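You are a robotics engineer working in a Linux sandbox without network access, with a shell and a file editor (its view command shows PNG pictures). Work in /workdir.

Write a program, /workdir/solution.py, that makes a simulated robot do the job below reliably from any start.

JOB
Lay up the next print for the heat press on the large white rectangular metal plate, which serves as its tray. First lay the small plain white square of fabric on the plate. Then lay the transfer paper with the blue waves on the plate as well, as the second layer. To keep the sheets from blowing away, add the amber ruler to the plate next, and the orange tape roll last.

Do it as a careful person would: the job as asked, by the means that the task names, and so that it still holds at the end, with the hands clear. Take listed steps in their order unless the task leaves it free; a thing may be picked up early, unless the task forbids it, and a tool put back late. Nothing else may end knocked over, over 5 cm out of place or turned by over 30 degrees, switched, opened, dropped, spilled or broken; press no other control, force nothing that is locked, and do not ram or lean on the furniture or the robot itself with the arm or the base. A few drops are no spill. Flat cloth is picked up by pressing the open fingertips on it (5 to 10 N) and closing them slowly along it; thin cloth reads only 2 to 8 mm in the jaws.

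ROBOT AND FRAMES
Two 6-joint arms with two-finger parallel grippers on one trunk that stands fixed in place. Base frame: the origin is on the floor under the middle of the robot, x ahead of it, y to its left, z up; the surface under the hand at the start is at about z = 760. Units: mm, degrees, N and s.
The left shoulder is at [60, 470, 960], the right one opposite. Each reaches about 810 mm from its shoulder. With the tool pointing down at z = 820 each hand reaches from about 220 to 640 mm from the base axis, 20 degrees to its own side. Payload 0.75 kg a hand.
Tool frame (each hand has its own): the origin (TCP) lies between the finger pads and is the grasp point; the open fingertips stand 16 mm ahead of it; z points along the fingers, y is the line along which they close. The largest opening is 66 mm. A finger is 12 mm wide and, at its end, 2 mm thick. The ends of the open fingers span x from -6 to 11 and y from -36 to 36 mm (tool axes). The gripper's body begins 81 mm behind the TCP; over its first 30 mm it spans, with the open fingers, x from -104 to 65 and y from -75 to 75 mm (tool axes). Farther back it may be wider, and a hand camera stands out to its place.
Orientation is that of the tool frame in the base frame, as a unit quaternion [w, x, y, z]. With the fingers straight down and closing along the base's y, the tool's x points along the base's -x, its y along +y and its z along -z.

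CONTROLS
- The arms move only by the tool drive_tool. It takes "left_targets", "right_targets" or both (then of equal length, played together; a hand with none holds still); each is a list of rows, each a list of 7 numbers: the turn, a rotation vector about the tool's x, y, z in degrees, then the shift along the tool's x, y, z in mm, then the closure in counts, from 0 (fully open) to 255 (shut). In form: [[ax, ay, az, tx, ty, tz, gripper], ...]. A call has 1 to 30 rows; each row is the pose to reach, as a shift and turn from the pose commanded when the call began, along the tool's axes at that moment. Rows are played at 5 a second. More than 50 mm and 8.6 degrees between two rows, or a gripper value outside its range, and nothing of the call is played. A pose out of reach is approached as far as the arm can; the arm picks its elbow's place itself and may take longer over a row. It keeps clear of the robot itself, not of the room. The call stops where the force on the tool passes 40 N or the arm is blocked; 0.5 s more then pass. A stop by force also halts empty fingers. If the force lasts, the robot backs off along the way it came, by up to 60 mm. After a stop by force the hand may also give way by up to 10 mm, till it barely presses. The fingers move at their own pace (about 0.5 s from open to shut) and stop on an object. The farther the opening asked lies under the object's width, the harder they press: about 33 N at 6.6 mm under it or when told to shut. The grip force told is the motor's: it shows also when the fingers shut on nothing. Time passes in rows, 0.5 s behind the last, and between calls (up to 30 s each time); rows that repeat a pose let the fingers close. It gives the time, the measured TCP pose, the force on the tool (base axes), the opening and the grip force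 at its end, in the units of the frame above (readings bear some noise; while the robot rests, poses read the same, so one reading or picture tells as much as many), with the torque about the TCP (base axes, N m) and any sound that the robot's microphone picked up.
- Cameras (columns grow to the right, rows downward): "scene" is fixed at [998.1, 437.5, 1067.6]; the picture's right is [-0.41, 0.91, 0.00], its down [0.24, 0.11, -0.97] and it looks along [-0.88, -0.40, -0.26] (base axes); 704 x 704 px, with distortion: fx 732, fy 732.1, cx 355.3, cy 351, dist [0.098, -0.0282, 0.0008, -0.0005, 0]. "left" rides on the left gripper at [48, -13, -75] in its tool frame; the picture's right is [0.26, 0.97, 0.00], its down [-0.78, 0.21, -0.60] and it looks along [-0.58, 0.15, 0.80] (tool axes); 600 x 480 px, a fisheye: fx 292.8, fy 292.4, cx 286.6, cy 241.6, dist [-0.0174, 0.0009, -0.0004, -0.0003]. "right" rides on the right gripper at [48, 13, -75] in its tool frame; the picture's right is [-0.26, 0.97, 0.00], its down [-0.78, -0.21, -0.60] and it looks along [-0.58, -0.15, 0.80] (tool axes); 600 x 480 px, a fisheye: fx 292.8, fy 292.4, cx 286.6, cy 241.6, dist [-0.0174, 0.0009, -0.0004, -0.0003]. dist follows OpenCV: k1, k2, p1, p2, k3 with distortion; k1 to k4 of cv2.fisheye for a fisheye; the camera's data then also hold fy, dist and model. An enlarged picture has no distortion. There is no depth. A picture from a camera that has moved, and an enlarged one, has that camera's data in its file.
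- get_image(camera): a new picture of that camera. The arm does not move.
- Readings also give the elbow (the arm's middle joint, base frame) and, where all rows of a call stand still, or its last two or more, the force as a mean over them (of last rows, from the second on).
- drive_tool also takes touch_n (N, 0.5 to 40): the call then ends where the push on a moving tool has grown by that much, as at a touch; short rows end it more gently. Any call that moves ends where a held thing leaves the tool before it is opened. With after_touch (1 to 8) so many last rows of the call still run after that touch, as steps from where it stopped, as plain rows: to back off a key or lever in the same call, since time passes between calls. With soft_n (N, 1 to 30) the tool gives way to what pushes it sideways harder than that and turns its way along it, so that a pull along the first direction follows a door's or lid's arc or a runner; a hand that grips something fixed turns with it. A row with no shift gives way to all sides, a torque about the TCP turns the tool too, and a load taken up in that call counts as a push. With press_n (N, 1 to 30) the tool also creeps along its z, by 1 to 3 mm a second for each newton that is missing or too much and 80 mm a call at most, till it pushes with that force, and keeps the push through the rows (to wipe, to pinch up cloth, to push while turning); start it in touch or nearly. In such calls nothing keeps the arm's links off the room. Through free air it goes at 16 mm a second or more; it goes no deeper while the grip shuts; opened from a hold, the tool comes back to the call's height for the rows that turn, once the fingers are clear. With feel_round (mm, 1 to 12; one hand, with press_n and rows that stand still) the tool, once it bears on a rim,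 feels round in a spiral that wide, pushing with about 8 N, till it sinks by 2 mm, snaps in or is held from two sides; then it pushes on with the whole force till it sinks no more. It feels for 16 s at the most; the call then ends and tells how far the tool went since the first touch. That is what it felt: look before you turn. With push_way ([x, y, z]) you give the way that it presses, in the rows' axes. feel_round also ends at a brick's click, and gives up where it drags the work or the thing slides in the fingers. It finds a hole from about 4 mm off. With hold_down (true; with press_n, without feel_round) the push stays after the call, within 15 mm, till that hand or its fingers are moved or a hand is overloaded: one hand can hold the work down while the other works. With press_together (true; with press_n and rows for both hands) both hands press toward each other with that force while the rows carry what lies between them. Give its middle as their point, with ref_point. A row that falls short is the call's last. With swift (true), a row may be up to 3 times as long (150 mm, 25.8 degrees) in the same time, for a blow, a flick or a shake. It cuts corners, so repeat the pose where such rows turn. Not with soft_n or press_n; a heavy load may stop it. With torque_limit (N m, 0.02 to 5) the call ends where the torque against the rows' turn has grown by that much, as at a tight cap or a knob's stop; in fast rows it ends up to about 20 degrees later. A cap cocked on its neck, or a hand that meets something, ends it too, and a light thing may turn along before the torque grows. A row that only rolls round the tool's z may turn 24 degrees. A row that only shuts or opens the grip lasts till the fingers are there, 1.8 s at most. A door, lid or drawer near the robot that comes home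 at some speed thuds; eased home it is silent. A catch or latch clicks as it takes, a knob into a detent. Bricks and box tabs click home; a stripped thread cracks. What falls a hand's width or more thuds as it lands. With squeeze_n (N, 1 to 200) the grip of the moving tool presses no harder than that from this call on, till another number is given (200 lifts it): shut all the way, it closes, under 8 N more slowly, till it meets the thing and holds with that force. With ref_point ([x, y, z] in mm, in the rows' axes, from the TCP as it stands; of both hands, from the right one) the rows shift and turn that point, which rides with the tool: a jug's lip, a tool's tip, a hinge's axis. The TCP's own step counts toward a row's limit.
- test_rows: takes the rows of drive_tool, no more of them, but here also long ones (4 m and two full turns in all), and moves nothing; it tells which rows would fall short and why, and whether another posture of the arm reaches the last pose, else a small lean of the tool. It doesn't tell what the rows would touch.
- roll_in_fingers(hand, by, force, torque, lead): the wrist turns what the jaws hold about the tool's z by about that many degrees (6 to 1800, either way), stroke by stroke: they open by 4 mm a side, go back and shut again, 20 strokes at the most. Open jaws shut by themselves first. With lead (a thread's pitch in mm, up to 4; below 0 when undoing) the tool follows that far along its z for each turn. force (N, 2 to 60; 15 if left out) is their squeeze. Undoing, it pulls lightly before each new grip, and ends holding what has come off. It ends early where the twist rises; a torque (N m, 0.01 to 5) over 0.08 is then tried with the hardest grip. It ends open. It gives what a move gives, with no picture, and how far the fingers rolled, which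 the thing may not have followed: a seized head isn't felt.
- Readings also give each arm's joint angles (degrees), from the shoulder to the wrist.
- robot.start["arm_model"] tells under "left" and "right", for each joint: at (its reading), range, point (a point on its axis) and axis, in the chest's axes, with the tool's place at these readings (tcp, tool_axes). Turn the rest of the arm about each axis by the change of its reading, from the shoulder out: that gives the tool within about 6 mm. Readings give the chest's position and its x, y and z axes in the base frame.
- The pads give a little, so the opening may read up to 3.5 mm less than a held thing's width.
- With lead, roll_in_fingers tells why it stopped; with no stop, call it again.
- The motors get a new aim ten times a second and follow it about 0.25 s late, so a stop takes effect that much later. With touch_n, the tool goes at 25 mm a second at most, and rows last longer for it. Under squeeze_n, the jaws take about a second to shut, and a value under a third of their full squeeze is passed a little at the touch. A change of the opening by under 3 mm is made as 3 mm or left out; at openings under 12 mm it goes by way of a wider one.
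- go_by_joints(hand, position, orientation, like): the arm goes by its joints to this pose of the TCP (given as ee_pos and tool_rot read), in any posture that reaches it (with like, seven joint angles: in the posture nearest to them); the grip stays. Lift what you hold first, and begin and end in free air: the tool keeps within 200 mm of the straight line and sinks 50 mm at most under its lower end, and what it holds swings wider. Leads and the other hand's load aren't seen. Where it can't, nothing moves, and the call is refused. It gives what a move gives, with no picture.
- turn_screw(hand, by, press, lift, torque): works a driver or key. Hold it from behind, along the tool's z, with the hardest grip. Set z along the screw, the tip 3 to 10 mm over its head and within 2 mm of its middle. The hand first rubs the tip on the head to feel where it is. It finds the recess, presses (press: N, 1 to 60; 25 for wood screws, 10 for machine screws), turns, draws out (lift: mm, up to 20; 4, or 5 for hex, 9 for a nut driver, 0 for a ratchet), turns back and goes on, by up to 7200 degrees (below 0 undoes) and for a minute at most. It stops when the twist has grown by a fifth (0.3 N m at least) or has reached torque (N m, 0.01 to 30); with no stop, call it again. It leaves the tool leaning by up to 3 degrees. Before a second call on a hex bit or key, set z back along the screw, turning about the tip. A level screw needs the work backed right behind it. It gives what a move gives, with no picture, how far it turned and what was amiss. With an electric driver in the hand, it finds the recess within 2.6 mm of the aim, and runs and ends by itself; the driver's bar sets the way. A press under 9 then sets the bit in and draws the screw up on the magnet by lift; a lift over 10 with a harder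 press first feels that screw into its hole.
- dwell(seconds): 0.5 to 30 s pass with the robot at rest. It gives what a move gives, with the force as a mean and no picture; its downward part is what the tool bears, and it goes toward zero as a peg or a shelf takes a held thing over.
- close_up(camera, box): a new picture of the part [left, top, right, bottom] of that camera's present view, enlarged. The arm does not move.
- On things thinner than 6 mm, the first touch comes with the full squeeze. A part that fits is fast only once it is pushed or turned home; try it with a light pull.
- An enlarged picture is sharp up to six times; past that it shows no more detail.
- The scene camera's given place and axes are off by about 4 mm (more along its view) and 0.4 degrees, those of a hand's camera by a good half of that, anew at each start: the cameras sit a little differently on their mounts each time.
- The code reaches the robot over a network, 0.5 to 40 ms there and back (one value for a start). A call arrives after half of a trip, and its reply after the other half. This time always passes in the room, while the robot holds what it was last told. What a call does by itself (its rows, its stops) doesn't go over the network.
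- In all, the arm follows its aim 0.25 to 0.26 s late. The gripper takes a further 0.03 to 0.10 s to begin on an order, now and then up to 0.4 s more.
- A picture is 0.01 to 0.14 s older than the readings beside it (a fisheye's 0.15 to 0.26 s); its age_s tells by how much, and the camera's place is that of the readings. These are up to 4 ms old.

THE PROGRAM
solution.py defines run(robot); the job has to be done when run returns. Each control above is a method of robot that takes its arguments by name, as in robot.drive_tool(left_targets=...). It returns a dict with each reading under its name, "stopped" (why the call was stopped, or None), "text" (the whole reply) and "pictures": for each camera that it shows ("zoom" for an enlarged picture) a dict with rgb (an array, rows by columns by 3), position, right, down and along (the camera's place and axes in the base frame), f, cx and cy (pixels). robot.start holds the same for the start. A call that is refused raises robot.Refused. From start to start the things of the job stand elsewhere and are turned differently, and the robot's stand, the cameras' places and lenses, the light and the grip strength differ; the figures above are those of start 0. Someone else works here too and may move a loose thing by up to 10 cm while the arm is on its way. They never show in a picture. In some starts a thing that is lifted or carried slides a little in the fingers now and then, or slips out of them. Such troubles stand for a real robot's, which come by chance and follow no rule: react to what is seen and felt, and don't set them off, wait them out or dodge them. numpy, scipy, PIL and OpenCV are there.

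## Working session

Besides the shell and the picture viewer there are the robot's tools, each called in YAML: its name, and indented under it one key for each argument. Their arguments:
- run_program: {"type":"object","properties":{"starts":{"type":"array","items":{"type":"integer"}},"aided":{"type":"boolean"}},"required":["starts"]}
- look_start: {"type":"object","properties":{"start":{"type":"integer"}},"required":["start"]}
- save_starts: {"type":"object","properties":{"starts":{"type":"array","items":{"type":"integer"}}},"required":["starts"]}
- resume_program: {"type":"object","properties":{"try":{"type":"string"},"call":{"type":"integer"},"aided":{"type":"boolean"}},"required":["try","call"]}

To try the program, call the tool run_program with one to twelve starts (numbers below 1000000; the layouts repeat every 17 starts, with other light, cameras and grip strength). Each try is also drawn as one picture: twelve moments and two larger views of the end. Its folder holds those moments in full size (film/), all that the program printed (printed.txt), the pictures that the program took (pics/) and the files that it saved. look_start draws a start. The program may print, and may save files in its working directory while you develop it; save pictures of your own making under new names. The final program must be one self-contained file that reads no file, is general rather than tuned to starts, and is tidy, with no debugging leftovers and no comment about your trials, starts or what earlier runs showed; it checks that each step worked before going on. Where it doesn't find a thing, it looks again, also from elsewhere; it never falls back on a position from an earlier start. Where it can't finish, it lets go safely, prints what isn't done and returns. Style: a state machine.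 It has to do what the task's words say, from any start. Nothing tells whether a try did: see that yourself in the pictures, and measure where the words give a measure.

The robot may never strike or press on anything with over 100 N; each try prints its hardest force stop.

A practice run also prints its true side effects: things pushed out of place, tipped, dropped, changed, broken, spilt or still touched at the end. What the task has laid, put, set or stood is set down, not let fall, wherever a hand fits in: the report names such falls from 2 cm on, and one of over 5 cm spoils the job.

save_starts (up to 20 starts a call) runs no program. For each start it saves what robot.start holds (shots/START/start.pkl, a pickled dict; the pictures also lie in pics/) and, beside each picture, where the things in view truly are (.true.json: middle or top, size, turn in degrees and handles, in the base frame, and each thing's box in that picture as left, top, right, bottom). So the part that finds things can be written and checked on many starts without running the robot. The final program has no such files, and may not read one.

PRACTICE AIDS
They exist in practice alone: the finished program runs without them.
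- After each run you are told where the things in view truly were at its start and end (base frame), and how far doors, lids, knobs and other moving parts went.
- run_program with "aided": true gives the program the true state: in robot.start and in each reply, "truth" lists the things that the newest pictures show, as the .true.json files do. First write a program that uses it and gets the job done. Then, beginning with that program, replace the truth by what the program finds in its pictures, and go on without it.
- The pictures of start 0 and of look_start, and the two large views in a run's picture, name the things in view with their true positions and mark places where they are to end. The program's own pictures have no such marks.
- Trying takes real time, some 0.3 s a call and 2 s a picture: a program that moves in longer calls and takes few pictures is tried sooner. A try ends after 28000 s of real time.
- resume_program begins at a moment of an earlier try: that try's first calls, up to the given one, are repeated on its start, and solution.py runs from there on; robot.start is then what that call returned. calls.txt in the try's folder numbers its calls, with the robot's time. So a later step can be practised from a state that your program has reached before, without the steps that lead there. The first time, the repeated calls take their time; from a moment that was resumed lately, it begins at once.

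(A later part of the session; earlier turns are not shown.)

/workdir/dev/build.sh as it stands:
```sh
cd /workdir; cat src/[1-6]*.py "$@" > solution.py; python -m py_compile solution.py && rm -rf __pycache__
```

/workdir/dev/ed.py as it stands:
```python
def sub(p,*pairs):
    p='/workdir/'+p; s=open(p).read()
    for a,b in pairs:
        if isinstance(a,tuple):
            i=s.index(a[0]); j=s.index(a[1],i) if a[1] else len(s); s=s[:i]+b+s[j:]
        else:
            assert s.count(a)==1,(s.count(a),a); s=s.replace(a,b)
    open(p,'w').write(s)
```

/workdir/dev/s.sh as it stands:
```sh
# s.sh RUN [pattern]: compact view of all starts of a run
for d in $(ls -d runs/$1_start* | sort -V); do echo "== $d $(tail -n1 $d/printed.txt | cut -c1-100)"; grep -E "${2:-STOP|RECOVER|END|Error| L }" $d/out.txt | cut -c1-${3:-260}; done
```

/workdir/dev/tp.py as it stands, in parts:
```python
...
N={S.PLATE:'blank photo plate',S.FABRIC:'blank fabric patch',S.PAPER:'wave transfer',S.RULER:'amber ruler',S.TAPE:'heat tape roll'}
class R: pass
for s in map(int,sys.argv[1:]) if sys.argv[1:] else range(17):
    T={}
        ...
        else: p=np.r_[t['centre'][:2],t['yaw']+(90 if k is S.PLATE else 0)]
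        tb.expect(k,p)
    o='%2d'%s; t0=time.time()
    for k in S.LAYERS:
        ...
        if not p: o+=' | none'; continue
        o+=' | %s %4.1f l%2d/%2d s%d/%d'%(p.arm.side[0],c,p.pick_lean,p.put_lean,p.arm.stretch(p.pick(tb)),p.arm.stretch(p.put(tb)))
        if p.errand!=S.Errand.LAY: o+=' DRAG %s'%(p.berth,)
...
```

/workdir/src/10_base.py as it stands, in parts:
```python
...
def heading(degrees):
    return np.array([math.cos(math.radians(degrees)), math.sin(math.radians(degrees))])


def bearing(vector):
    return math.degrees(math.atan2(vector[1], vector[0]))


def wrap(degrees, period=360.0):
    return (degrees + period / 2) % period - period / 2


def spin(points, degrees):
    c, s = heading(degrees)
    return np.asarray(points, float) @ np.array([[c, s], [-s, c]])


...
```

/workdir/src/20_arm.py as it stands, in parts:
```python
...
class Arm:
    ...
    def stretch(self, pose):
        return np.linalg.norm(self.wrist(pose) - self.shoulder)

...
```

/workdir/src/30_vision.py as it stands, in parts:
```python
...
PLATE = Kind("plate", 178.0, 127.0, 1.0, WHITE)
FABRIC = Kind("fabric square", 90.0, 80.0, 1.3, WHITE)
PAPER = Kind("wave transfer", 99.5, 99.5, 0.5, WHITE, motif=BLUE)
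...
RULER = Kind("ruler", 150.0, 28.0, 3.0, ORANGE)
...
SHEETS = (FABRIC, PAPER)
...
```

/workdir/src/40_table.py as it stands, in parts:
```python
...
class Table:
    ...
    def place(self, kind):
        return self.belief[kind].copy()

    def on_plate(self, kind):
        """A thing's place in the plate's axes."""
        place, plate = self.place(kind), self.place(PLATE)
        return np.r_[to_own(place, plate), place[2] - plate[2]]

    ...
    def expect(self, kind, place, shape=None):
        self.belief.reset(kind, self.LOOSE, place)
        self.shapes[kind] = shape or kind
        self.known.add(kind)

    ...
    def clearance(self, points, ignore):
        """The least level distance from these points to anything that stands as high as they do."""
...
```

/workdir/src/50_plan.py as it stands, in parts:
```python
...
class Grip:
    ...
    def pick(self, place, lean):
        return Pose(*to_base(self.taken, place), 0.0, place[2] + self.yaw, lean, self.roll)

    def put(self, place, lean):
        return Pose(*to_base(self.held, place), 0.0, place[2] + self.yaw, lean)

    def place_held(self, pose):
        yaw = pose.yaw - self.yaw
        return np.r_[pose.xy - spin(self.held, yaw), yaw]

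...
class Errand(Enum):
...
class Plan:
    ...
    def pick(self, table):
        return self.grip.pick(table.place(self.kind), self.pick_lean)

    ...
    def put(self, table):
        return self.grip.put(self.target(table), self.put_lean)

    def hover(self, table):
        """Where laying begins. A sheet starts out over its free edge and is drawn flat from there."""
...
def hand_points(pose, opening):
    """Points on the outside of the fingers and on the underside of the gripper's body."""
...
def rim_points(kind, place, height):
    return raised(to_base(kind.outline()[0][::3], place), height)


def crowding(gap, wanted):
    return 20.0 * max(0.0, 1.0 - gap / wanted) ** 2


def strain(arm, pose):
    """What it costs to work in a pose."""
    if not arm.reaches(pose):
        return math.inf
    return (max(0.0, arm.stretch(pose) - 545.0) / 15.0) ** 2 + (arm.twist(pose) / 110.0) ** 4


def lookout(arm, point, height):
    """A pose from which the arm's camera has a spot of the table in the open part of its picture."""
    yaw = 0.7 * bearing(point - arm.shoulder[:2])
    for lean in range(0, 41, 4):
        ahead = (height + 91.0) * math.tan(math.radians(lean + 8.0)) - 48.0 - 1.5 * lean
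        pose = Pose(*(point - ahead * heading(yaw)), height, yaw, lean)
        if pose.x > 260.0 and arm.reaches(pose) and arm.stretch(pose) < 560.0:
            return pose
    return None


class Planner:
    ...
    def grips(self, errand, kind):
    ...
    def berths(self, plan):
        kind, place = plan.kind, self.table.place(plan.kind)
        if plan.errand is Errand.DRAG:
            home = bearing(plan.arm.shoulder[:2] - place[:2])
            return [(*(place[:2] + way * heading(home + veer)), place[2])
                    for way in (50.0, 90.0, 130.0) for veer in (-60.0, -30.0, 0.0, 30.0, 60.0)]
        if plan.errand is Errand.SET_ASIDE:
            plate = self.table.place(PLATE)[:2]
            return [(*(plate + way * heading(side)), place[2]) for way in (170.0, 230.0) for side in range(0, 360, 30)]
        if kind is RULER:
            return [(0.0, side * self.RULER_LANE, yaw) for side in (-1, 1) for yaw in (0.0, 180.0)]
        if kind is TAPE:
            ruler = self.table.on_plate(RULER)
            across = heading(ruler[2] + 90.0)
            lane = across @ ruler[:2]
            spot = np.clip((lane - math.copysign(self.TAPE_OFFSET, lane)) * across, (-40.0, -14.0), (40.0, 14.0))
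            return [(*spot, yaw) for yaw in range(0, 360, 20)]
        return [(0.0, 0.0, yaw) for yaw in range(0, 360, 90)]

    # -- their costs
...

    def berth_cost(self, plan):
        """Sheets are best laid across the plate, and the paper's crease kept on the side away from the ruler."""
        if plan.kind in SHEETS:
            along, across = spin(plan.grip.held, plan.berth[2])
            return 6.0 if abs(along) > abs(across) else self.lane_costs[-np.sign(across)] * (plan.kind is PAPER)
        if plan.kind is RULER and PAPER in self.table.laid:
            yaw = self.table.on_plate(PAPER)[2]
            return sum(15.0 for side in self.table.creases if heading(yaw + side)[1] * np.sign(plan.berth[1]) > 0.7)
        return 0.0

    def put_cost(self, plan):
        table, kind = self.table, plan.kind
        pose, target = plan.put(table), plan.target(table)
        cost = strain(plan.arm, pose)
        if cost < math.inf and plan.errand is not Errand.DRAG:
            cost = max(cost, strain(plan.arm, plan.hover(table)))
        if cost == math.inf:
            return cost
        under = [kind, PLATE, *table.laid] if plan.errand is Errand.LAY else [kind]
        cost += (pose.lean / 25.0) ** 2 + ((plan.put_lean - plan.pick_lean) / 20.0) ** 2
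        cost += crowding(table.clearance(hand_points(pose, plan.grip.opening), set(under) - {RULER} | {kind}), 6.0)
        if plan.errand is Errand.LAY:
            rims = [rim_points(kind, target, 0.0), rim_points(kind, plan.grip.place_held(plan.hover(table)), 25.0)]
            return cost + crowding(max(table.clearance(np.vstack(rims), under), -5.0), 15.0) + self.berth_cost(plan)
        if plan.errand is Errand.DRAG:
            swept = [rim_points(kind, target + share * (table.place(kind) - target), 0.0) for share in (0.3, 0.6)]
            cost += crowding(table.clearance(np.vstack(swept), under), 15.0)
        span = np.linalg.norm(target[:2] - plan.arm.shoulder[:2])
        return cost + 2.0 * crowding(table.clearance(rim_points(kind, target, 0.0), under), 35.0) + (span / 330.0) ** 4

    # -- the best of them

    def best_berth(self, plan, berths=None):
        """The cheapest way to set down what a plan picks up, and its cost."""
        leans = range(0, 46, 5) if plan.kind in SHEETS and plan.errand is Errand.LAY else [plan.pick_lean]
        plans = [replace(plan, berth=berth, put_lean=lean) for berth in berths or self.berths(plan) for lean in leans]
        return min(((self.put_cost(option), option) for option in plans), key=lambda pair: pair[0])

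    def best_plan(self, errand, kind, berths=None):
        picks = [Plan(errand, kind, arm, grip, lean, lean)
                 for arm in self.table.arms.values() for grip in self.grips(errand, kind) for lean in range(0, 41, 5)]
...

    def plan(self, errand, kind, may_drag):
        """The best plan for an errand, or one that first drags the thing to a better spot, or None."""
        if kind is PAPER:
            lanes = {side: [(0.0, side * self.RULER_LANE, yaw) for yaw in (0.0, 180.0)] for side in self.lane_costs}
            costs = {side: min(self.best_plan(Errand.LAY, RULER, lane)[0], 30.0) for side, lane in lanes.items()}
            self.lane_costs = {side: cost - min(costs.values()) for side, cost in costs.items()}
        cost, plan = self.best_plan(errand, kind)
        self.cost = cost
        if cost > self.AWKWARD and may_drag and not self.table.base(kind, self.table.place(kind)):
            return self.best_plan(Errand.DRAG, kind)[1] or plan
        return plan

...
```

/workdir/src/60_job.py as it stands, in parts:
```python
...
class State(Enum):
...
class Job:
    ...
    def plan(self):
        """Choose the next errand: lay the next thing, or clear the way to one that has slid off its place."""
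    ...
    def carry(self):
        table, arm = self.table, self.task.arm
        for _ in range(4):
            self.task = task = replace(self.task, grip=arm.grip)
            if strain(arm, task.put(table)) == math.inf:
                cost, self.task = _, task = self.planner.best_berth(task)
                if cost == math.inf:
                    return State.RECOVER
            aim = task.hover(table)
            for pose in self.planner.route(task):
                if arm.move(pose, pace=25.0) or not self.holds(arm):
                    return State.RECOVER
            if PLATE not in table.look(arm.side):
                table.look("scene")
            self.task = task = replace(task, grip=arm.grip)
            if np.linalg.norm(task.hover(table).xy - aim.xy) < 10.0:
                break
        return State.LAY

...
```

```bash
cd /workdir && python - <<'EOF'
import sys; sys.path.insert(0,'dev')
from ed import sub
sub('src/50_plan.py',
('''            home = bearing(plan.arm.shoulder[:2] - place[:2])
            return [(*(place[:2] + way * heading(home + veer)), place[2])
                    for way in (50.0, 90.0, 130.0) for veer in (-60.0, -30.0, 0.0, 30.0, 60.0)]
''','''            home = bearing(self.home() - place[:2])
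            return [(*(place[:2] + way * heading(home + veer)), place[2])
                    for way in (50.0, 90.0, 130.0) for veer in (-60.0, -30.0, 0.0, 30.0, 60.0)]
'''),
('''        return [(0.0, 0.0, yaw) for yaw in range(0, 360, 90)]
''','''        return [(0.0, 0.0, yaw + skew) for yaw in range(0, 360, 90) for skew in (-24.0, -12.0, 0.0, 12.0, 24.0)]

    def home(self):
        """The shoulder of the arm that is nearer to the plate."""
        plate = self.table.place(PLATE)[:2]
        return min((arm.shoulder[:2] for arm in self.table.arms.values()), key=lambda spot: np.linalg.norm(spot - plate))
'''),
(("    def berth_cost(self, plan):","    def plan(self, errand"),
'''    def berth_cost(self, plan):
        """Sheets are best laid square and across the plate, with the paper's crease away from the ruler."""
        cost = (plan.put_lean / 25.0) ** 2 + ((plan.put_lean - plan.pick_lean) / 20.0) ** 2
        if plan.kind is FABRIC:
            # If the hand leans less than it did for the pinch, a corner sags and folds under.
            cost += max(plan.pick_lean - plan.put_lean, 0.0)
        if plan.errand is not Errand.LAY:
            return cost
        if plan.kind in SHEETS:
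            along, across = spin(plan.grip.held, plan.berth[2])
            cost += abs(wrap(plan.berth[2], 90.0)) / (3.0 if plan.kind is FABRIC else 1.5)
            cost += 6.0 if abs(along) > abs(across) else self.lane_costs[-np.sign(across)] * (plan.kind is PAPER)
        if plan.kind is RULER and PAPER in self.table.laid:
            yaw = self.table.on_plate(PAPER)[2]
            cost += sum(15.0 for side in self.table.creases if heading(yaw + side)[1] * np.sign(plan.berth[1]) > 0.7)
        return cost

    def put_cost(self, plan):
        table, kind = self.table, plan.kind
        pose, target = plan.put(table), plan.target(table)
        cost = strain(plan.arm, pose)
        if cost < math.inf and plan.errand is not Errand.DRAG:
            cost = max(cost, strain(plan.arm, plan.hover(table)))
        if cost == math.inf:
            return cost
        under = [kind, PLATE, *table.laid] if plan.errand is Errand.LAY else [kind]
        cost += crowding(table.clearance(hand_points(pose, plan.grip.opening), set(under) - {RULER} | {kind}), 6.0)
        if plan.errand is Errand.LAY:
            rims = [rim_points(kind, target, 0.0), rim_points(kind, plan.grip.place_held(plan.hover(table)), 25.0)]
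            return cost + crowding(max(table.clearance(np.vstack(rims), under), -5.0), 15.0)
        if plan.errand is Errand.DRAG:
            swept = [rim_points(kind, target + share * (table.place(kind) - target), 0.0) for share in (0.3, 0.6)]
            cost += crowding(table.clearance(np.vstack(swept), under), 15.0)
        span = np.linalg.norm(target[:2] - self.home())
        return cost + 2.0 * crowding(table.clearance(rim_points(kind, target, 0.0), under), 35.0) + (span / 330.0) ** 4

    # -- the best of them

    def best_berth(self, plan, berths=None):
        """The cost of the cheapest way to set down what a plan picks up, and that way."""
        leans = range(0, 46, 5) if plan.kind in SHEETS and plan.errand is Errand.LAY else [plan.pick_lean]
        plans = [replace(plan, berth=berth, put_lean=lean) for berth in berths or self.berths(plan) for lean in leans]
        return cheapest(plans, self.berth_cost, lambda option: (self.put_cost(option), option))

    def best_plan(self, errand, kind, berths=None):
        picks = [Plan(errand, kind, arm, grip, lean, lean)
                 for arm in self.table.arms.values() for grip in self.grips(errand, kind) for lean in range(0, 41, 5)]
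        return cheapest(picks, self.pick_cost, lambda pick: self.best_berth(pick, berths))

'''),
('''def lookout(arm''','''def cheapest(options, first_cost, complete):
    """The least total cost and its outcome, or None; `complete` gives an option's further cost and outcome."""
    lowest, best = math.inf, None
    for cost, option in sorted(((first_cost(option), option) for option in options), key=lambda pair: pair[0]):
        if cost >= lowest:
            break
        rest, outcome = complete(option)
        if cost + rest < lowest:
            lowest, best = cost + rest, outcome
    return lowest, best


def lookout(arm'''))
sub('src/60_job.py',
('''            self.task = task = replace(self.task, grip=arm.grip)
            if strain(arm, task.put(table)) == math.inf:
                cost, self.task = _, task = self.planner.best_berth(task)
                if cost == math.inf:
                    return State.RECOVER
            aim''','''            task = replace(self.task, grip=arm.grip)
            if strain(arm, task.put(table)) == math.inf:
                task = self.planner.best_berth(task)[1]
                if not task:
                    return State.RECOVER
            aim'''))
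sub('dev/tp.py',("o+=' | %s %4.1f l%2d/%2d s%d/%d'%(p.arm.side[0],c,p.pick_lean,p.put_lean,p.arm.stretch(p.pick(tb)),p.arm.stretch(p.put(tb)))",
"o+=' | %s %4.1f l%2d/%2d s%d/%d'%(p.arm.side[0],c,p.pick_lean,p.put_lean,p.arm.stretch(p.pick(tb)),p.arm.stretch(p.put(tb)))+(' k%3d'%S.wrap(p.berth[2],90) if k in S.SHEETS else '')"),
("tb.expect(k,p)\n","tb.expect(k,p+SH)\n"),("class R: pass","class R: pass\nimport os; SH=np.array(eval(os.environ.get('SH','0,0,0')))"))
EOF
sh dev/build.sh; python dev/tp.py; SH=12,-6,0 python dev/tp.py 2 8 10 11;  SH=25,0,0 python dev/tp.py 2 8 10 11
```

```text
 0 | r 13.4 l15/40 s487/565 k  0 | l  5.0 l25/15 s562/457 k  0 c 1 | l  0.2 l 0/ 0 s433/426 v-25 | l  0.0 l 0/ 0 s319/459 2s
 1 | l  9.0 l35/35 s560/471 k  0 | l  0.9 l 5/ 5 s550/447 k  0 c-1 | l  0.2 l 0/ 0 s377/505 v 25 | l  0.0 l 0/ 0 s312/474 1s
 2 | r 16.8 l15/45 s526/565 k 24 | l  5.6 l20/35 s554/557 k  0 c-1 | l  2.3 l15/15 s550/545 v 25 | l  2.0 l15/15 s464/556 3s
 3 | l  8.9 l35/35 s560/320 k  0 | l  0.8 l 5/ 5 s550/400 k  0 c-1 | l  0.1 l 0/ 0 s388/362 v 25 | l  0.0 l 0/ 0 s269/388 2s
 4 | r  0.6 l 5/10 s503/542 k  0 | r  0.3 l 0/ 5 s446/532 k  0 c 1 | l  0.5 l 0/ 0 s427/505 v-25 | l  0.0 l 0/ 0 s274/543 1s
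 5 | l  8.7 l35/35 s560/411 k  0 | l  0.7 l 5/ 5 s550/451 k  0 c-1 | l  0.0 l 0/ 0 s380/501 v 25 | l  0.0 l 0/ 0 s380/473 1s
 6 | l  8.7 l35/35 s560/391 k  0 | l  0.7 l 5/ 5 s550/446 k  0 c-1 | l  0.1 l 0/ 0 s488/491 v 25 | l  0.0 l 0/ 0 s333/472 1s
 7 | l  4.1 l25/25 s550/389 k  0 | l  0.3 l 0/ 0 s550/471 k  0 c 1 | l  0.0 l 0/ 0 s377/445 v-25 | l  0.0 l 0/ 0 s226/464 1s
 8 | l  9.1 l35/35 s563/503 k  0 | l  1.7 l15/15 s547/549 k  0 c-1 | l  0.1 l 0/ 0 s507/542 v 25 | l  0.0 l 0/ 0 s397/543 2s
 9 | l  9.1 l35/35 s563/488 k  0 | l  1.5 l15/15 s547/543 k  0 c 1 | l  0.2 l 5/ 5 s380/534 v-25 | l  0.1 l 0/ 0 s347/541 2s
10 | r 11.6 l15/40 s526/566 k 12 | l  3.1 l20/20 s554/548 k  0 c-1 | l  0.2 l 5/ 5 s425/540 v 25 | l  0.2 l 5/ 5 s448/538 2s
11 | r  9.7 l10/35 s466/561 k 12 | l  5.0 l25/20 s562/541 k  0 c 1 | l  0.1 l 0/ 0 s409/544 v-25 | l  0.0 l 0/ 0 s306/545 2s
12 | r  9.7 l15/45 s526/569 k  0 | l  4.9 l20/15 s563/527 k  0 c 1 | l  9.2 l25/25 s574/555 v-25 | l  0.0 l 0/ 0 s471/540 2s
13 | l  4.1 l25/25 s550/392 k  0 | l  0.3 l 0/ 0 s550/473 k  0 c 1 | l  0.0 l 0/ 0 s310/444 v-25 | l  0.0 l 0/ 0 s275/466 1s
14 | r  6.8 l15/40 s456/561 k  0 | r  3.4 l10/30 s416/536 k  0 c-1 | l  3.1 l15/15 s533/559 v 25 | l  2.6 l20/20 s400/551 2s
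15 | r  0.6 l 5/10 s503/513 k  0 | r  0.2 l 0/ 5 s397/530 k  0 c-1 | l  0.1 l 0/ 0 s454/539 v 25 | l  0.0 l 0/ 0 s271/484 1s
16 | r  0.5 l 5/10 s540/509 k  0 | r  0.3 l 0/ 5 s427/523 k  0 c-1 | l  0.2 l 0/ 0 s471/513 v 25 | l  0.0 l 0/ 0 s375/512 1s
 2 | r 17.2 l15/45 s532/567 k 24 | l  7.5 l25/40 s551/561 k  0 c-1 | l  4.1 l20/20 s558/545 v 25 | l  2.7 l20/20 s460/553 2s
 8 | r 10.5 l15/40 s493/559 k 12 | l  2.8 l20/20 s542/550 k  0 c-1 | l  0.3 l 5/ 5 s511/541 v 25 | l  0.2 l 5/ 5 s391/540 2s
10 | r 11.6 l15/40 s532/566 k 12 | l  4.4 l25/25 s551/550 k  0 c-1 | l  0.5 l 5/ 5 s438/552 v 25 | l  0.3 l 5/ 5 s461/551 2s
11 | r  9.7 l10/35 s472/561 k 12 | r  5.1 l10/35 s421/542 k  0 c 1 | l  0.3 l 5/ 5 s412/543 v-25 | l  0.2 l 5/ 5 s300/542 2s
 2 | r 20.3 l15/45 s546/579 k 24 | l  8.1 l25/40 s553/563 k  0 c-1 | l  6.0 l20/20 s568/550 v 25 | l  3.3 l20/20 s466/558 3s
 8 | l 12.3 l40/40 s567/508 k  0 | l  2.9 l20/20 s542/553 k  0 c-1 | l  0.3 l 5/ 5 s520/546 v 25 | l  0.2 l 5/ 5 s395/544 2s
10 | r 13.7 l15/45 s546/569 k 12 | l  4.6 l25/25 s553/552 k  0 c-1 | l  0.6 l10/10 s429/544 v 25 | l  0.6 l10/10 s463/546 2s
11 | r 11.3 l15/40 s476/564 k 12 | l  6.1 l30/25 s558/544 k  0 c 1 | l  0.3 l 5/ 5 s422/548 v-25 | l  0.2 l 5/ 5 s304/546 2s
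```

```bash
cd /workdir && sh dev/build.sh dev/wrap.py
```

```text
(no output)
```

run_program:
  starts: [189,206,192,193,195,200,216,218,207,214]
  aided: true

```text
start 189: the program ran to its end; ended at 256 s after 131 calls; force stops 0; side effects: none; picture: runs/019_start189/film.png
truly, at the start (base frame, mm): blank fabric patch middle [490.0, -90.0, 761.0], its own corners [[447.0, -48.0, 761.0], [453.0, -138.0, 761.0], [533.0, -132.0, 761.0], [527.0, -42.0, 761.0]], 100% lying open; blank photo plate middle [512.0, 50.0, 761.0], turned -90.0 degrees; wave transfer middle [370.0, -90.0, 760.0], its own corners [[325.0, -36.0, 760.0], [316.0, -136.0, 760.0], [415.0, -144.0, 760.0], [424.0, -45.0, 760.0]], 100% lying open; amber ruler middle [582.0, 220.0, 761.0], turned -90.0 degrees; heat tape roll middle [489.0, 180.0, 766.0], turned 37.0 degrees; lint roller middle [685.0, 110.0, 786.0], turned -86.0 degrees; sticky roll middle [688.0, 56.0, 786.0], turned to 0.0 degrees (shut 0.0, open 360.0)
truly, at the end (base frame, mm): blank fabric patch middle [510.0, 49.0, 762.0], its own corners [[538.0, 102.0, 762.0], [454.0, 71.0, 763.0], [481.0, -4.0, 762.0], [566.0, 27.0, 762.0]], 100% lying open; blank photo plate middle [512.0, 50.0, 761.0], turned -90.0 degrees; wave transfer middle [511.0, 46.0, 764.0], its own corners [[465.0, -3.0, 761.0], [555.0, -4.0, 761.0], [561.0, 94.0, 763.0], [461.0, 95.0, 762.0]], 100% lying open; amber ruler middle [510.0, 68.0, 765.0], turned -2.0 degrees; heat tape roll middle [511.0, 37.0, 776.0], turned 0.0 degrees; flower transfer middle [620.0, 470.0, 760.0], its own corners [[565.0, 514.0, 760.0], [576.0, 415.0, 760.0], [675.0, 425.0, 760.0], [665.0, 525.0, 760.0]], 100% lying open
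truly, parts that move: sticky roll turns from 0 (shut) to 360 (open) degrees: 0 at the start, 0 to 0 on the way, 0 at the end
The print is laid up.

start 206: the program ran to its end; ended at 232 s after 130 calls; force stops 0; side effects: none; picture: runs/019_start206/film.png
truly, at the start (base frame, mm): blank fabric patch middle [490.0, -90.0, 761.0], its own corners [[447.0, -48.0, 761.0], [453.0, -138.0, 761.0], [533.0, -132.0, 761.0], [527.0, -42.0, 761.0]], 100% lying open; blank photo plate middle [512.0, 50.0, 761.0], turned -90.0 degrees; wave transfer middle [370.0, -90.0, 760.0], its own corners [[325.0, -36.0, 760.0], [316.0, -136.0, 760.0], [415.0, -144.0, 760.0], [424.0, -45.0, 760.0]], 100% lying open; amber ruler middle [582.0, 220.0, 761.0], turned -90.0 degrees; heat tape roll middle [489.0, 180.0, 766.0], turned 37.0 degrees; flower transfer middle [620.0, 470.0, 760.0], its own corners [[565.0, 514.0, 760.0], [576.0, 415.0, 760.0], [675.0, 425.0, 760.0], [665.0, 525.0, 760.0]], 100% lying open; lint roller middle [685.0, 110.0, 786.0], turned -86.0 degrees; sticky roll middle [688.0, 56.0, 786.0], turned to 0.0 degrees (shut 0.0, open 360.0)
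truly, at the end (base frame, mm): blank fabric patch middle [502.0, 51.0, 762.0], its own corners [[520.0, 108.0, 762.0], [444.0, 62.0, 762.0], [484.0, -6.0, 762.0], [561.0, 40.0, 762.0]], 100% lying open; blank photo plate middle [512.0, 50.0, 761.0], turned -90.0 degrees; wave transfer middle [503.0, 51.0, 764.0], its own corners [[533.0, 114.0, 763.0], [440.0, 79.0, 763.0], [477.0, -10.0, 762.0], [563.0, 20.0, 761.0]], 100% lying open; amber ruler middle [507.0, 70.0, 765.0], turned 2.0 degrees; heat tape roll middle [512.0, 40.0, 776.0], turned 18.0 degrees; flower transfer middle [620.0, 470.0, 760.0], its own corners [[565.0, 514.0, 760.0], [576.0, 415.0, 760.0], [675.0, 425.0, 760.0], [665.0, 525.0, 760.0]], 100% lying open
truly, parts that move: sticky roll turns from 0 (shut) to 360 (open) degrees: 0 at the start, 0 to 0 on the way, 0 at the end
The print is laid up.

start 192: the program ran to its end; ended at 209 s after 114 calls; force stops 0; side effects: none; picture: runs/019_start192/film.png
truly, at the start (base frame, mm): blank fabric patch middle [490.0, -40.0, 761.0], its own corners [[447.0, 2.0, 761.0], [453.0, -88.0, 761.0], [533.0, -82.0, 761.0], [527.0, 8.0, 761.0]], 100% lying open; blank photo plate middle [389.0, 114.0, 761.0], turned 83.0 degrees; wave transfer middle [370.0, -40.0, 760.0], its own corners [[325.0, 14.0, 760.0], [316.0, -85.0, 760.0], [415.0, -94.0, 760.0], [424.0, 5.0, 760.0]], 100% lying open; amber ruler middle [440.0, 492.0, 761.0], turned -42.0 degrees; heat tape roll middle [395.0, 283.0, 766.0], turned -12.0 degrees; lint roller middle [573.0, 247.0, 786.0], turned -86.0 degrees; sticky roll middle [576.0, 193.0, 786.0], turned to 0.0 degrees (shut 0.0, open 360.0); flower transfer middle [620.0, 520.0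, 760.0], its own corners [[565.0, 564.0, 760.0], [576.0, 465.0, 760.0], [675.0, 476.0, 760.0], [664.0, 575.0, 760.0]], 100% lying open
truly, at the end (base frame, mm): blank fabric patch middle [387.0, 111.0, 762.0], its own corners [[335.0, 81.0, 762.0], [423.0, 64.0, 762.0], [439.0, 142.0, 762.0], [351.0, 159.0, 762.0]], 100% lying open; blank photo plate middle [389.0, 114.0, 761.0], turned 83.0 degrees; wave transfer middle [386.0, 117.0, 764.0], its own corners [[344.0, 171.0, 775.0], [331.0, 73.0, 763.0], [430.0, 62.0, 763.0], [438.0, 162.0, 762.0]], 100% lying open; amber ruler middle [382.0, 98.0, 765.0], turned -5.0 degrees; heat tape roll middle [391.0, 128.0, 774.0], turned -22.0 degrees; flower transfer middle [620.0, 520.0, 760.0], its own corners [[565.0, 564.0, 760.0], [576.0, 465.0, 760.0], [675.0, 476.0, 760.0], [664.0, 575.0, 760.0]], 100% lying open; lint roller middle [573.0, 247.0, 786.0], turned -86.0 degrees; sticky roll middle [576.0, 193.0, 786.0], turned to 0.0 degrees (shut 0.0, open 360.0)
truly, parts that move: sticky roll turns from 0 (shut) to 360 (open) degrees: 0 at the start, 0 to 0 on the way, 0 at the end
The print is laid up.

start 193: the program ran to its end; ended at 213 s after 115 calls; force stops 0; side effects: none; picture: runs/019_start193/film.png
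truly, at the start (base frame, mm): blank fabric patch middle [490.0, -40.0, 761.0], its own corners [[447.0, 2.0, 761.0], [453.0, -88.0, 761.0], [533.0, -82.0, 761.0], [527.0, 8.0, 761.0]], 100% lying open; blank photo plate middle [367.0, 104.0, 761.0], turned 72.0 degrees; wave transfer middle [370.0, -40.0, 760.0], its own corners [[325.0, 14.0, 760.0], [316.0, -86.0, 760.0], [415.0, -94.0, 760.0], [424.0, 5.0, 760.0]], 100% lying open; amber ruler middle [498.0, 255.0, 761.0], turned -80.0 degrees; heat tape roll middle [351.0, 292.0, 766.0], turned 173.0 degrees; lint roller middle [616.0, 160.0, 786.0], turned -86.0 degrees; sticky roll middle [619.0, 106.0, 786.0], turned to 0.0 degrees (shut 0.0, open 360.0); flower transfer middle [620.0, 520.0, 760.0], its own corners [[565.0, 564.0, 760.0], [576.0, 465.0, 760.0], [675.0, 475.0, 760.0], [665.0, 575.0, 760.0]], 100% lying open
truly, at the end (base frame, mm): blank fabric patch middle [366.0, 105.0, 762.0], its own corners [[315.0, 72.0, 762.0], [403.0, 59.0, 762.0], [416.0, 137.0, 762.0], [328.0, 151.0, 762.0]], 100% lying open; blank photo plate middle [367.0, 104.0, 761.0], turned 72.0 degrees; wave transfer middle [365.0, 108.0, 764.0], its own corners [[332.0, 166.0, 779.0], [304.0, 72.0, 763.0], [401.0, 48.0, 762.0], [422.0, 145.0, 763.0]], 100% lying open; amber ruler middle [356.0, 83.0, 765.0], turned -15.0 degrees; heat tape roll middle [370.0, 114.0, 775.0], turned 154.0 degrees; flower transfer middle [620.0, 520.0, 760.0], its own corners [[565.0, 564.0, 760.0], [576.0, 465.0, 760.0], [675.0, 475.0, 760.0], [665.0, 575.0, 760.0]], 100% lying open
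truly, parts that move: sticky roll turns from 0 (shut) to 360 (open) degrees: 0 at the start, 0 to 0 on the way, 0 at the end
The print is laid up.

start 195: the program ran to its end; ended at 428 s after 219 calls; force stops 0; side effects: none; picture: runs/019_start195/film.png
truly, at the start (base frame, mm): blank fabric patch middle [440.0, -90.0, 761.0], its own corners [[397.0, -48.0, 761.0], [403.0, -138.0, 761.0], [483.0, -132.0, 761.0], [477.0, -42.0, 761.0]], 100% lying open; blank photo plate middle [431.0, 50.0, 761.0], turned -90.0 degrees; wave transfer middle [320.0, -90.0, 760.0], its own corners [[275.0, -36.0, 760.0], [266.0, -135.0, 760.0], [365.0, -144.0, 760.0], [374.0, -45.0, 760.0]], 100% lying open; amber ruler middle [501.0, 220.0, 761.0], turned -90.0 degrees; heat tape roll middle [362.0, 201.0, 766.0], turned 175.0 degrees; sticky roll middle [607.0, 56.0, 786.0], turned to 0.0 degrees (shut 0.0, open 360.0); lint roller middle [604.0, 110.0, 786.0], turned -86.0 degrees; flower transfer middle [570.0, 470.0, 760.0], its own corners [[515.0, 514.0, 760.0], [526.0, 415.0, 760.0], [625.0, 426.0, 760.0], [614.0, 525.0, 760.0]], 100% lying open
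truly, at the end (base frame, mm): blank fabric patch middle [437.0, 40.0, 762.0], its own corners [[400.0, -7.0, 762.0], [487.0, 8.0, 762.0], [473.0, 87.0, 762.0], [385.0, 71.0, 762.0]], 100% lying open; blank photo plate middle [435.0, 52.0, 761.0], turned -90.0 degrees; wave transfer middle [436.0, 18.0, 764.0], its own corners [[407.0, -43.0, 760.0], [495.0, -15.0, 762.0], [469.0, 80.0, 763.0], [374.0, 49.0, 762.0]], 100% lying open; amber ruler middle [436.0, 70.0, 764.0], turned -174.0 degrees; heat tape roll middle [435.0, 39.0, 771.0], turned -180.0 degrees; flower transfer middle [570.0, 470.0, 760.0], its own corners [[515.0, 514.0, 760.0], [526.0, 415.0, 760.0], [625.0, 426.0, 760.0], [614.0, 525.0, 760.0]], 100% lying open
truly, parts that move: sticky roll turns from 0 (shut) to 360 (open) degrees: 0 at the start, 0 to 0 on the way, 0 at the end
The print is laid up.

start 200: the program ran to its end; ended at 318 s after 184 calls; force stops 0; side effects: none; picture: runs/019_start200/film.png
truly, at the start (base frame, mm): blank fabric patch middle [440.0, -40.0, 761.0], its own corners [[397.0, 2.0, 761.0], [403.0, -88.0, 761.0], [483.0, -82.0, 761.0], [477.0, 8.0, 761.0]], 100% lying open; blank photo plate middle [383.0, 147.0, 761.0], turned 76.0 degrees; wave transfer middle [320.0, -40.0, 760.0], its own corners [[275.0, 14.0, 760.0], [266.0, -86.0, 760.0], [365.0, -94.0, 760.0], [374.0, 5.0, 760.0]], 100% lying open; amber ruler middle [370.0, 464.0, 761.0], turned 154.0 degrees; heat tape roll middle [287.0, 307.0, 766.0], turned 104.0 degrees; flower transfer middle [570.0, 520.0, 760.0], its own corners [[515.0, 564.0, 760.0], [526.0, 465.0, 760.0], [625.0, 475.0, 760.0], [615.0, 575.0, 760.0]], 100% lying open; lint roller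 middle [523.0, 232.0, 786.0], turned -86.0 degrees; sticky roll middle [526.0, 178.0, 786.0], turned to 0.0 degrees (shut 0.0, open 360.0)
truly, at the end (base frame, mm): blank fabric patch middle [387.0, 157.0, 762.0], its own corners [[331.0, 134.0, 763.0], [416.0, 105.0, 762.0], [442.0, 181.0, 762.0], [357.0, 209.0, 762.0]], 100% lying open; blank photo plate middle [384.0, 151.0, 761.0], turned 74.0 degrees; wave transfer middle [385.0, 159.0, 764.0], its own corners [[327.0, 124.0, 761.0], [417.0, 98.0, 761.0], [447.0, 192.0, 763.0], [350.0, 219.0, 763.0]], 100% lying open; amber ruler middle [384.0, 159.0, 764.0], turned 165.0 degrees; heat tape roll middle [378.0, 138.0, 775.0], turned 74.0 degrees; flower transfer middle [570.0, 520.0, 760.0], its own corners [[515.0, 564.0, 760.0], [526.0, 465.0, 760.0], [625.0, 475.0, 760.0], [615.0, 575.0, 760.0]], 100% lying open; lint roller middle [523.0, 232.0, 786.0], turned -86.0 degrees; sticky roll middle [526.0, 178.0, 786.0], turned to 0.0 degrees (shut 0.0, open 360.0)
truly, parts that move: sticky roll turns from 0 (shut) to 360 (open) degrees: 0 at the start, 0 to 0 on the way, 0 at the end
The print is laid up.

start 216: the program ran to its end; ended at 240 s after 126 calls; force stops 0; side effects: none; picture: runs/019_start216/film.png
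truly, at the start (base frame, mm): blank fabric patch middle [490.0, -90.0, 761.0], its own corners [[447.0, -48.0, 761.0], [453.0, -138.0, 761.0], [533.0, -132.0, 761.0], [527.0, -42.0, 761.0]], 100% lying open; blank photo plate middle [467.0, 55.0, 761.0], turned -77.0 degrees; wave transfer middle [370.0, -90.0, 760.0], its own corners [[325.0, -36.0, 760.0], [316.0, -135.0, 760.0], [415.0, -144.0, 760.0], [424.0, -45.0, 760.0]], 100% lying open; amber ruler middle [618.0, 220.0, 761.0], turned -90.0 degrees; heat tape roll middle [476.0, 234.0, 766.0], turned -7.0 degrees; lint roller middle [721.0, 110.0, 786.0], turned -86.0 degrees; flower transfer middle [620.0, 470.0, 760.0], its own corners [[565.0, 514.0, 760.0], [576.0, 415.0, 760.0], [675.0, 426.0, 760.0], [664.0, 525.0, 760.0]], 100% lying open; sticky roll middle [724.0, 56.0, 786.0], turned to 0.0 degrees (shut 0.0, open 360.0)
truly, at the end (base frame, mm): blank fabric patch middle [468.0, 60.0, 762.0], its own corners [[491.0, 115.0, 762.0], [411.0, 77.0, 764.0], [445.0, 5.0, 762.0], [526.0, 44.0, 762.0]], 100% lying open; blank photo plate middle [467.0, 55.0, 761.0], turned -77.0 degrees; wave transfer middle [469.0, 56.0, 766.0], its own corners [[415.0, 93.0, 779.0], [432.0, -3.0, 762.0], [530.0, 21.0, 762.0], [499.0, 114.0, 780.0]], 100% lying open; amber ruler middle [466.0, 30.0, 765.0], turned 13.0 degrees; heat tape roll middle [463.0, 68.0, 776.0], turned 34.0 degrees; flower transfer middle [620.0, 470.0, 760.0], its own corners [[565.0, 514.0, 760.0], [576.0, 415.0, 760.0], [675.0, 426.0, 760.0], [664.0, 525.0, 760.0]], 100% lying open
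truly, parts that move: sticky roll turns from 0 (shut) to 360 (open) degrees: 0 at the start, 0 to 0 on the way, 0 at the end
The print is laid up.

start 218: the program ran to its end; ended at 269 s after 141 calls; force stops 0; side effects: none; picture: runs/019_start218/film.png
truly, at the start (base frame, mm): blank fabric patch middle [440.0, -140.0, 761.0], its own corners [[397.0, -98.0, 761.0], [403.0, -188.0, 761.0], [483.0, -182.0, 761.0], [477.0, -92.0, 761.0]], 100% lying open; blank photo plate middle [474.0, 0.0, 761.0], turned -90.0 degrees; wave transfer middle [320.0, -140.0, 760.0], its own corners [[275.0, -86.0, 760.0], [266.0, -186.0, 760.0], [365.0, -194.0, 760.0], [374.0, -95.0, 760.0]], 100% lying open; amber ruler middle [544.0, 170.0, 761.0], turned -90.0 degrees; heat tape roll middle [440.0, 186.0, 766.0], turned -70.0 degrees; lint roller middle [647.0, 60.0, 786.0], turned -86.0 degrees; flower transfer middle [570.0, 420.0, 760.0], its own corners [[515.0, 464.0, 760.0], [526.0, 365.0, 760.0], [625.0, 375.0, 760.0], [615.0, 475.0, 760.0]], 100% lying open; sticky roll middle [650.0, 6.0, 786.0], turned to 0.0 degrees (shut 0.0, open 360.0)
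truly, at the end (base frame, mm): blank fabric patch middle [470.0, -4.0, 762.0], its own corners [[513.0, 38.0, 762.0], [424.0, 34.0, 762.0], [427.0, -45.0, 764.0], [516.0, -42.0, 762.0]], 100% lying open; blank photo plate middle [474.0, 0.0, 761.0], turned -90.0 degrees; wave transfer middle [468.0, 8.0, 764.0], its own corners [[505.0, 67.0, 761.0], [408.0, 44.0, 762.0], [434.0, -50.0, 765.0], [524.0, -29.0, 762.0]], 99% lying open; amber ruler middle [471.0, 21.0, 765.0], turned 2.0 degrees; heat tape roll middle [473.0, -9.0, 776.0], turned -80.0 degrees; flower transfer middle [570.0, 420.0, 760.0], its own corners [[515.0, 464.0, 760.0], [526.0, 365.0, 760.0], [625.0, 375.0, 760.0], [615.0, 475.0, 760.0]], 100% lying open
truly, parts that move: sticky roll turns from 0 (shut) to 360 (open) degrees: 0 at the start, 0 to 0 on the way, 0 at the end
The print is laid up.

start 207: the program ran to its end; ended at 228 s after 117 calls; force stops 0; side effects: none; picture: runs/019_start207/film.png
truly, at the start (base frame, mm): blank fabric patch middle [490.0, -40.0, 761.0], its own corners [[447.0, 2.0, 761.0], [453.0, -88.0, 761.0], [533.0, -82.0, 761.0], [527.0, 8.0, 761.0]], 100% lying open; blank photo plate middle [346.0, 215.0, 761.0], turned -11.0 degrees; wave transfer middle [370.0, -40.0, 760.0], its own corners [[325.0, 14.0, 760.0], [316.0, -86.0, 760.0], [415.0, -94.0, 760.0], [424.0, 5.0, 760.0]], 100% lying open; amber ruler middle [438.0, 559.0, 761.0], turned -124.0 degrees; heat tape roll middle [332.0, 423.0, 766.0], turned -46.0 degrees; lint roller middle [573.0, 329.0, 786.0], turned -86.0 degrees; flower transfer middle [620.0, 520.0, 760.0], its own corners [[565.0, 564.0, 760.0], [576.0, 465.0, 760.0], [675.0, 475.0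, 760.0], [665.0, 575.0, 760.0]], 100% lying open; sticky roll middle [576.0, 275.0, 786.0], turned to 0.0 degrees (shut 0.0, open 360.0)
truly, at the end (base frame, mm): blank fabric patch middle [348.0, 210.0, 762.0], its own corners [[324.0, 265.0, 762.0], [297.0, 180.0, 762.0], [372.0, 155.0, 762.0], [400.0, 241.0, 762.0]], 100% lying open; blank photo plate middle [346.0, 215.0, 761.0], turned -11.0 degrees; wave transfer middle [319.0, 224.0, 765.0], its own corners [[278.0, 276.0, 771.0], [263.0, 189.0, 762.0], [358.0, 168.0, 763.0], [373.0, 267.0, 762.0]], 95% lying open; amber ruler middle [374.0, 209.0, 764.0], turned 79.0 degrees; heat tape roll middle [343.0, 209.0, 772.0], turned -87.0 degrees; lint roller middle [573.0, 329.0, 786.0], turned -86.0 degrees; flower transfer middle [620.0, 520.0, 760.0], its own corners [[565.0, 564.0, 760.0], [576.0, 465.0, 760.0], [675.0, 475.0, 760.0], [665.0, 575.0, 760.0]], 100% lying open; sticky roll middle [576.0, 275.0, 786.0], turned to 0.0 degrees (shut 0.0, open 360.0)
truly, parts that move: sticky roll turns from 0 (shut) to 360 (open) degrees: 0 at the start, 0 to 0 on the way, 0 at the end
The print is laid up.

start 214: the program ran to its end; ended at 295 s after 163 calls; force stops 0; side effects: none; picture: runs/019_start214/film.png
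truly, at the start (base frame, mm): blank fabric patch middle [490.0, -90.0, 761.0], its own corners [[447.0, -48.0, 761.0], [453.0, -138.0, 761.0], [533.0, -132.0, 761.0], [527.0, -42.0, 761.0]], 100% lying open; blank photo plate middle [447.0, 50.0, 761.0], turned -90.0 degrees; wave transfer middle [370.0, -90.0, 760.0], its own corners [[325.0, -36.0, 760.0], [316.0, -135.0, 760.0], [415.0, -144.0, 760.0], [424.0, -45.0, 760.0]], 100% lying open; amber ruler middle [468.0, 295.0, 761.0], turned -19.0 degrees; heat tape roll middle [437.0, 181.0, 766.0], turned -81.0 degrees; lint roller middle [620.0, 110.0, 786.0], turned -86.0 degrees; sticky roll middle [623.0, 56.0, 786.0], turned to 0.0 degrees (shut 0.0, open 360.0); flower transfer middle [620.0, 470.0, 760.0], its own corners [[565.0, 514.0, 760.0], [576.0, 415.0, 760.0], [675.0, 426.0, 760.0], [664.0, 525.0, 760.0]], 100% lying open
truly, at the end (base frame, mm): blank fabric patch middle [436.0, 50.0, 762.0], its own corners [[464.0, 104.0, 762.0], [380.0, 72.0, 762.0], [409.0, -3.0, 763.0], [492.0, 29.0, 762.0]], 100% lying open; blank photo plate middle [447.0, 50.0, 761.0], turned -90.0 degrees; wave transfer middle [438.0, 41.0, 765.0], its own corners [[482.0, 95.0, 763.0], [382.0, 82.0, 763.0], [399.0, -14.0, 764.0], [489.0, -1.0, 761.0]], 97% lying open; amber ruler middle [447.0, 61.0, 765.0], turned -3.0 degrees; heat tape roll middle [446.0, 38.0, 776.0], turned -102.0 degrees; flower transfer middle [620.0, 470.0, 760.0], its own corners [[565.0, 514.0, 760.0], [576.0, 415.0, 760.0], [675.0, 426.0, 760.0], [664.0, 525.0, 760.0]], 100% lying open
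truly, parts that move: sticky roll turns from 0 (shut) to 360 (open) degrees: 0 at the start, 0 to 0 on the way, 0 at the end
The print is laid up.
```

```bash
cd /workdir; python dev/fh.py 019; sh dev/s.sh 019 'STOP|-> RECOVER|END|Error| L |DRAG|ASIDE' 250
```

```text
t189 r 15/45 st 530/567 | -32, 33 y 25 o0.35 |   3, -7 y 28 o0.81 |   0,  1 y 17 o1.00 | drift -1,0 h3 -1,-2 h2
t192 l 35/35 st 558/411 | -43,  9 y-27 o0.47 |   8,  1 y-20 o0.78 |   3,  0 y -4 o1.00 | drift 0,2 h1 1,3 h1
t193 l 35/35 st 561/393 | -39,  1 y -5 o0.29 |  -7, -4 y  9 o0.70 |   1,  0 y  5 o1.00 | drift 0,1 h1 2,3 h1
t195 l 35/35 st 568/507 | -44,  3 y  2 o0.26 |  -8, -2 y 18 o0.63 |   3,  0 y  2 o1.00 | drift 1,2 h2 1,2 h1
t200 l 20/20 st 561/402 | -44, -8 y-10 o0.31 |   4, -4 y -6 o0.86 |  -3,  1 y -1 o1.00 | drift 1,1 h3 2,3 h3
t206 r 15/45 st 529/567 | -14, 24 y 43 o0.37 |   9,-11 y 22 o0.76 |  -1, -2 y 15 o1.00 | drift -1,-1 h3 -3,-1 h1
t207 l 35/35 st 563/325 | -55,  0 y 16 o0.29 |   0,  0 y -3 o0.89 |  -4,  2 y -4 o1.00 | drift -1,1 h1 -4,2 h1
t214 r 15/40 st 522/564 | -21, 42 y 11 o0.35 |   2, -5 y 13 o0.80 |   0,  0 y  7 o1.00 | drift 0,0 h2 -2,0 h2
t216 r 15/40 st 534/561 | -38,-20 y 11 o0.32 |   6,  0 y 11 o0.80 |   2,  0 y  6 o1.00 | drift 0,-2 h2 0,-4 h2
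t218 r 10/35 st 466/566 | -43,-13 y  3 o0.33 |   6,  2 y  1 o0.79 |  -3,  0 y -2 o1.00 | drift 1,-1 h2 2,-3 h2
== runs/019_start189 The print is laid up.
131 END pla at 512 50 y0 onpla fab -2 -1 y20 open 1.00 top 3 cz [2, 3, 2, 2] | wav -2 -4 y-1 open 1.00 top 15 cz [1, 1, 3, 2] | rul -2 18 y-2 z [3, 7] tilt 3 | tap -1 -13 y0 z [6, 25] tilt 5
== runs/019_start192 The print is laid up.
114 END pla at 389 114 y173 on fab 2 3 y-4 open 1.00 top 3 cz [2, 2, 2, 2] | wav 4 -3 y1 open 1.00 top 15 cz [15, 3, 3, 2] | rul 5 17 y2 z [3, 7] tilt 1 | tap -0 -14 y-15 z [5, 22] tilt 2
== runs/019_start193 The print is laid up.
115 END pla at 367 104 y162 on fab 2 -0 y9 open 1.00 top 4 cz [2, 2, 2, 2] | wav 3 -3 y4 open 1.00 top 19 cz [19, 3, 2, 3] | rul 4 23 y3 z [3, 6] tilt 1 | tap 0 -10 y-8 z [5, 25] tilt 4
== runs/019_start195 The print is laid up.
 65       L rul at 458 276 y-89 onplate 27 226 y1 z [0, 3] tilt 0
 82    STOP stopped in row 11 (left hand): the held thing left the tool; the commanded pose is now the measured one
 82 CARRY -> RECOVER 
101    STOP stopped in row 15 (left hand): the held thing left the tool; the commanded pose is now the measured one
101 CARRY -> RECOVER 
139 PLAN -> APPROACH DRAG tape roll left grip [39.0, 14.0] y330 o14 lean 0/0 berth [329.0, 322.0, -0.0] tw 6/-6 st 434/336 cost 194.3
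146 APPROACH -> DRAG 
151 DRAG -> CHECK 
156 PLAN -> APPROACH DRAG tape roll left grip [7.0, -41.0] y330 o14 lean 0/0 berth [288.0, 394.0, -360.0] tw 4/-3 st 341/262 cost 237.3
162 APPROACH -> DRAG 
167 DRAG -> CHECK 
172 PLAN -> APPROACH DRAG tape roll left grip [7.0, 41.0] y0 o14 lean 0/0 berth [288.0, 433.0, -360.0] tw 10/-1 st 249/236 cost 240.0
178 APPROACH -> DRAG 
183 DRAG -> CHECK 
219 END pla at 435 52 y0 onpla fab 1 -12 y10 open 1.00 top 3 cz [2, 2, 2, 2] | wav 1 -34 y18 open 1.00 top 13 cz [0, 2, 3, 2] | rul 1 18 y6 z [3, 6] tilt 0 | tap 0 -13 y0 z [4, 18] tilt 1
== runs/019_start200 The print is laid up.
 72       L rul at 315 470 y154 onplate 144 -297 y-12 z [0, 3] tilt 0
 88    STOP stopped in row 11 (left hand): the held thing left the tool; the commanded pose is now the measured one
 88 CARRY -> RECOVER 
136 PLAN -> APPROACH SET_ASIDE tape roll left grip [7.0, 41.0] y-10 o32 lean 0/0 berth [379.0, 382.0, -376.0] tw 14/-17 st 447/341 cost 24.5
184 END pla at 384 151 y164 on fab -1 -7 y-3 open 1.00 top 3 cz [3, 2, 2, 2] | wav 1 -7 y0 open 1.00 top 14 cz [1, 1, 3, 3] | rul 2 -8 y1 z [3, 6] tilt 1 | tap 2 14 y0 z [5, 25] tilt 4
== runs/019_start206 The print is laid up.
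130 END pla at 512 50 y0 onpla fab -10 1 y31 open 1.00 top 3 cz [2, 2, 2, 2] | wav -9 1 y20 open 1.00 top 14 cz [3, 3, 2, 1] | rul -5 20 y2 z [3, 7] tilt 2 | tap 0 -10 y18 z [5, 26] tilt 5
== runs/019_start207 The print is laid up.
117 END pla at 346 215 y79 onp fab -4 -3 y-7 open 1.00 top 5 cz [2, 2, 2, 2] | wav 4 29 y2 open 0.95 top 20 cz [11, 2, 3, 2] | rul -1 -29 y0 z [3, 6] tilt 0 | tap -6 2 y14 z [5, 18] tilt 0
== runs/019_start214 The print is laid up.
 81    STOP stopped in row 17 (left hand): the held thing left the tool; the commanded pose is now the measured one
 81 CARRY -> RECOVER 
110       L tap at 448 37 y-104 onplate 1 -13 y-14 z [6, 27] tilt 6
112       L tap at 448 37 y-104 onplate 1 -13 y-14 z [6, 27] tilt 6
114       L tap at 448 37 y-104 onplate 1 -13 y-14 z [6, 27] tilt 6
117       L tap at 448 37 y-104 onplate 1 -13 y-14 z [6, 27] tilt 6
120       L tap at 448 37 y-104 onplate 1 -13 y-14 z [6, 27] tilt 6
123       L tap at 448 37 y-104 onplate 1 -13 y-14 z [6, 27] tilt 6
125       L tap at 448 37 y-104 onplate 1 -13 y-14 z [6, 27] tilt 6
127       L tap at 448 37 y-104 onplate 1 -13 y-14 z [6, 27] tilt 6
130       L tap at 448 37 y-104 onplate 1 -13 y-14 z [6, 27] tilt 6
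133       L tap at 448 37 y-104 onplate 1 -13 y-14 z [6, 27] tilt 6
136       L tap at 448 37 y-104 onplate 1 -13 y-14 z [6, 27] tilt 6
163 END pla at 447 50 y0 onpla fab -11 0 y21 open 1.00 top 3 cz [2, 2, 3, 2] | wav -9 -10 y8 open 0.97 top 14 cz [3, 3, 4, 1] | rul 0 11 y-3 z [3, 7] tilt 2 | tap -1 -12 y-12 z [4, 27] tilt 6
== runs/019_start216 The print is laid up.
 73       L rul at 582 128 y-90 onplate 128 45 y-13 z [0, 3] tilt 0
126 END pla at 467 55 y13 onpl fab 2 5 y13 open 1.00 top 4 cz [2, 4, 2, 2] | wav 2 1 y1 open 1.00 top 20 cz [19, 2, 2, 20] | rul -7 -24 y0 z [3, 8] tilt 4 | tap -1 14 y21 z [5, 26] tilt 5
== runs/019_start218 The print is laid up.
107    STOP stopped in row 9 (left hand): the held thing left the tool; the commanded pose is now the measured one
107 GRASP -> RECOVER 
141 END pla at 474 0 y0 onplat fab -4 -4 y2 open 1.00 top 4 cz [2, 2, 4, 2] | wav -6 8 y13 open 0.99 top 14 cz [1, 2, 5, 2] | rul -3 21 y2 z [3, 7] tilt 2 | tap -1 -9 y10 z [5, 27] tilt 5
```

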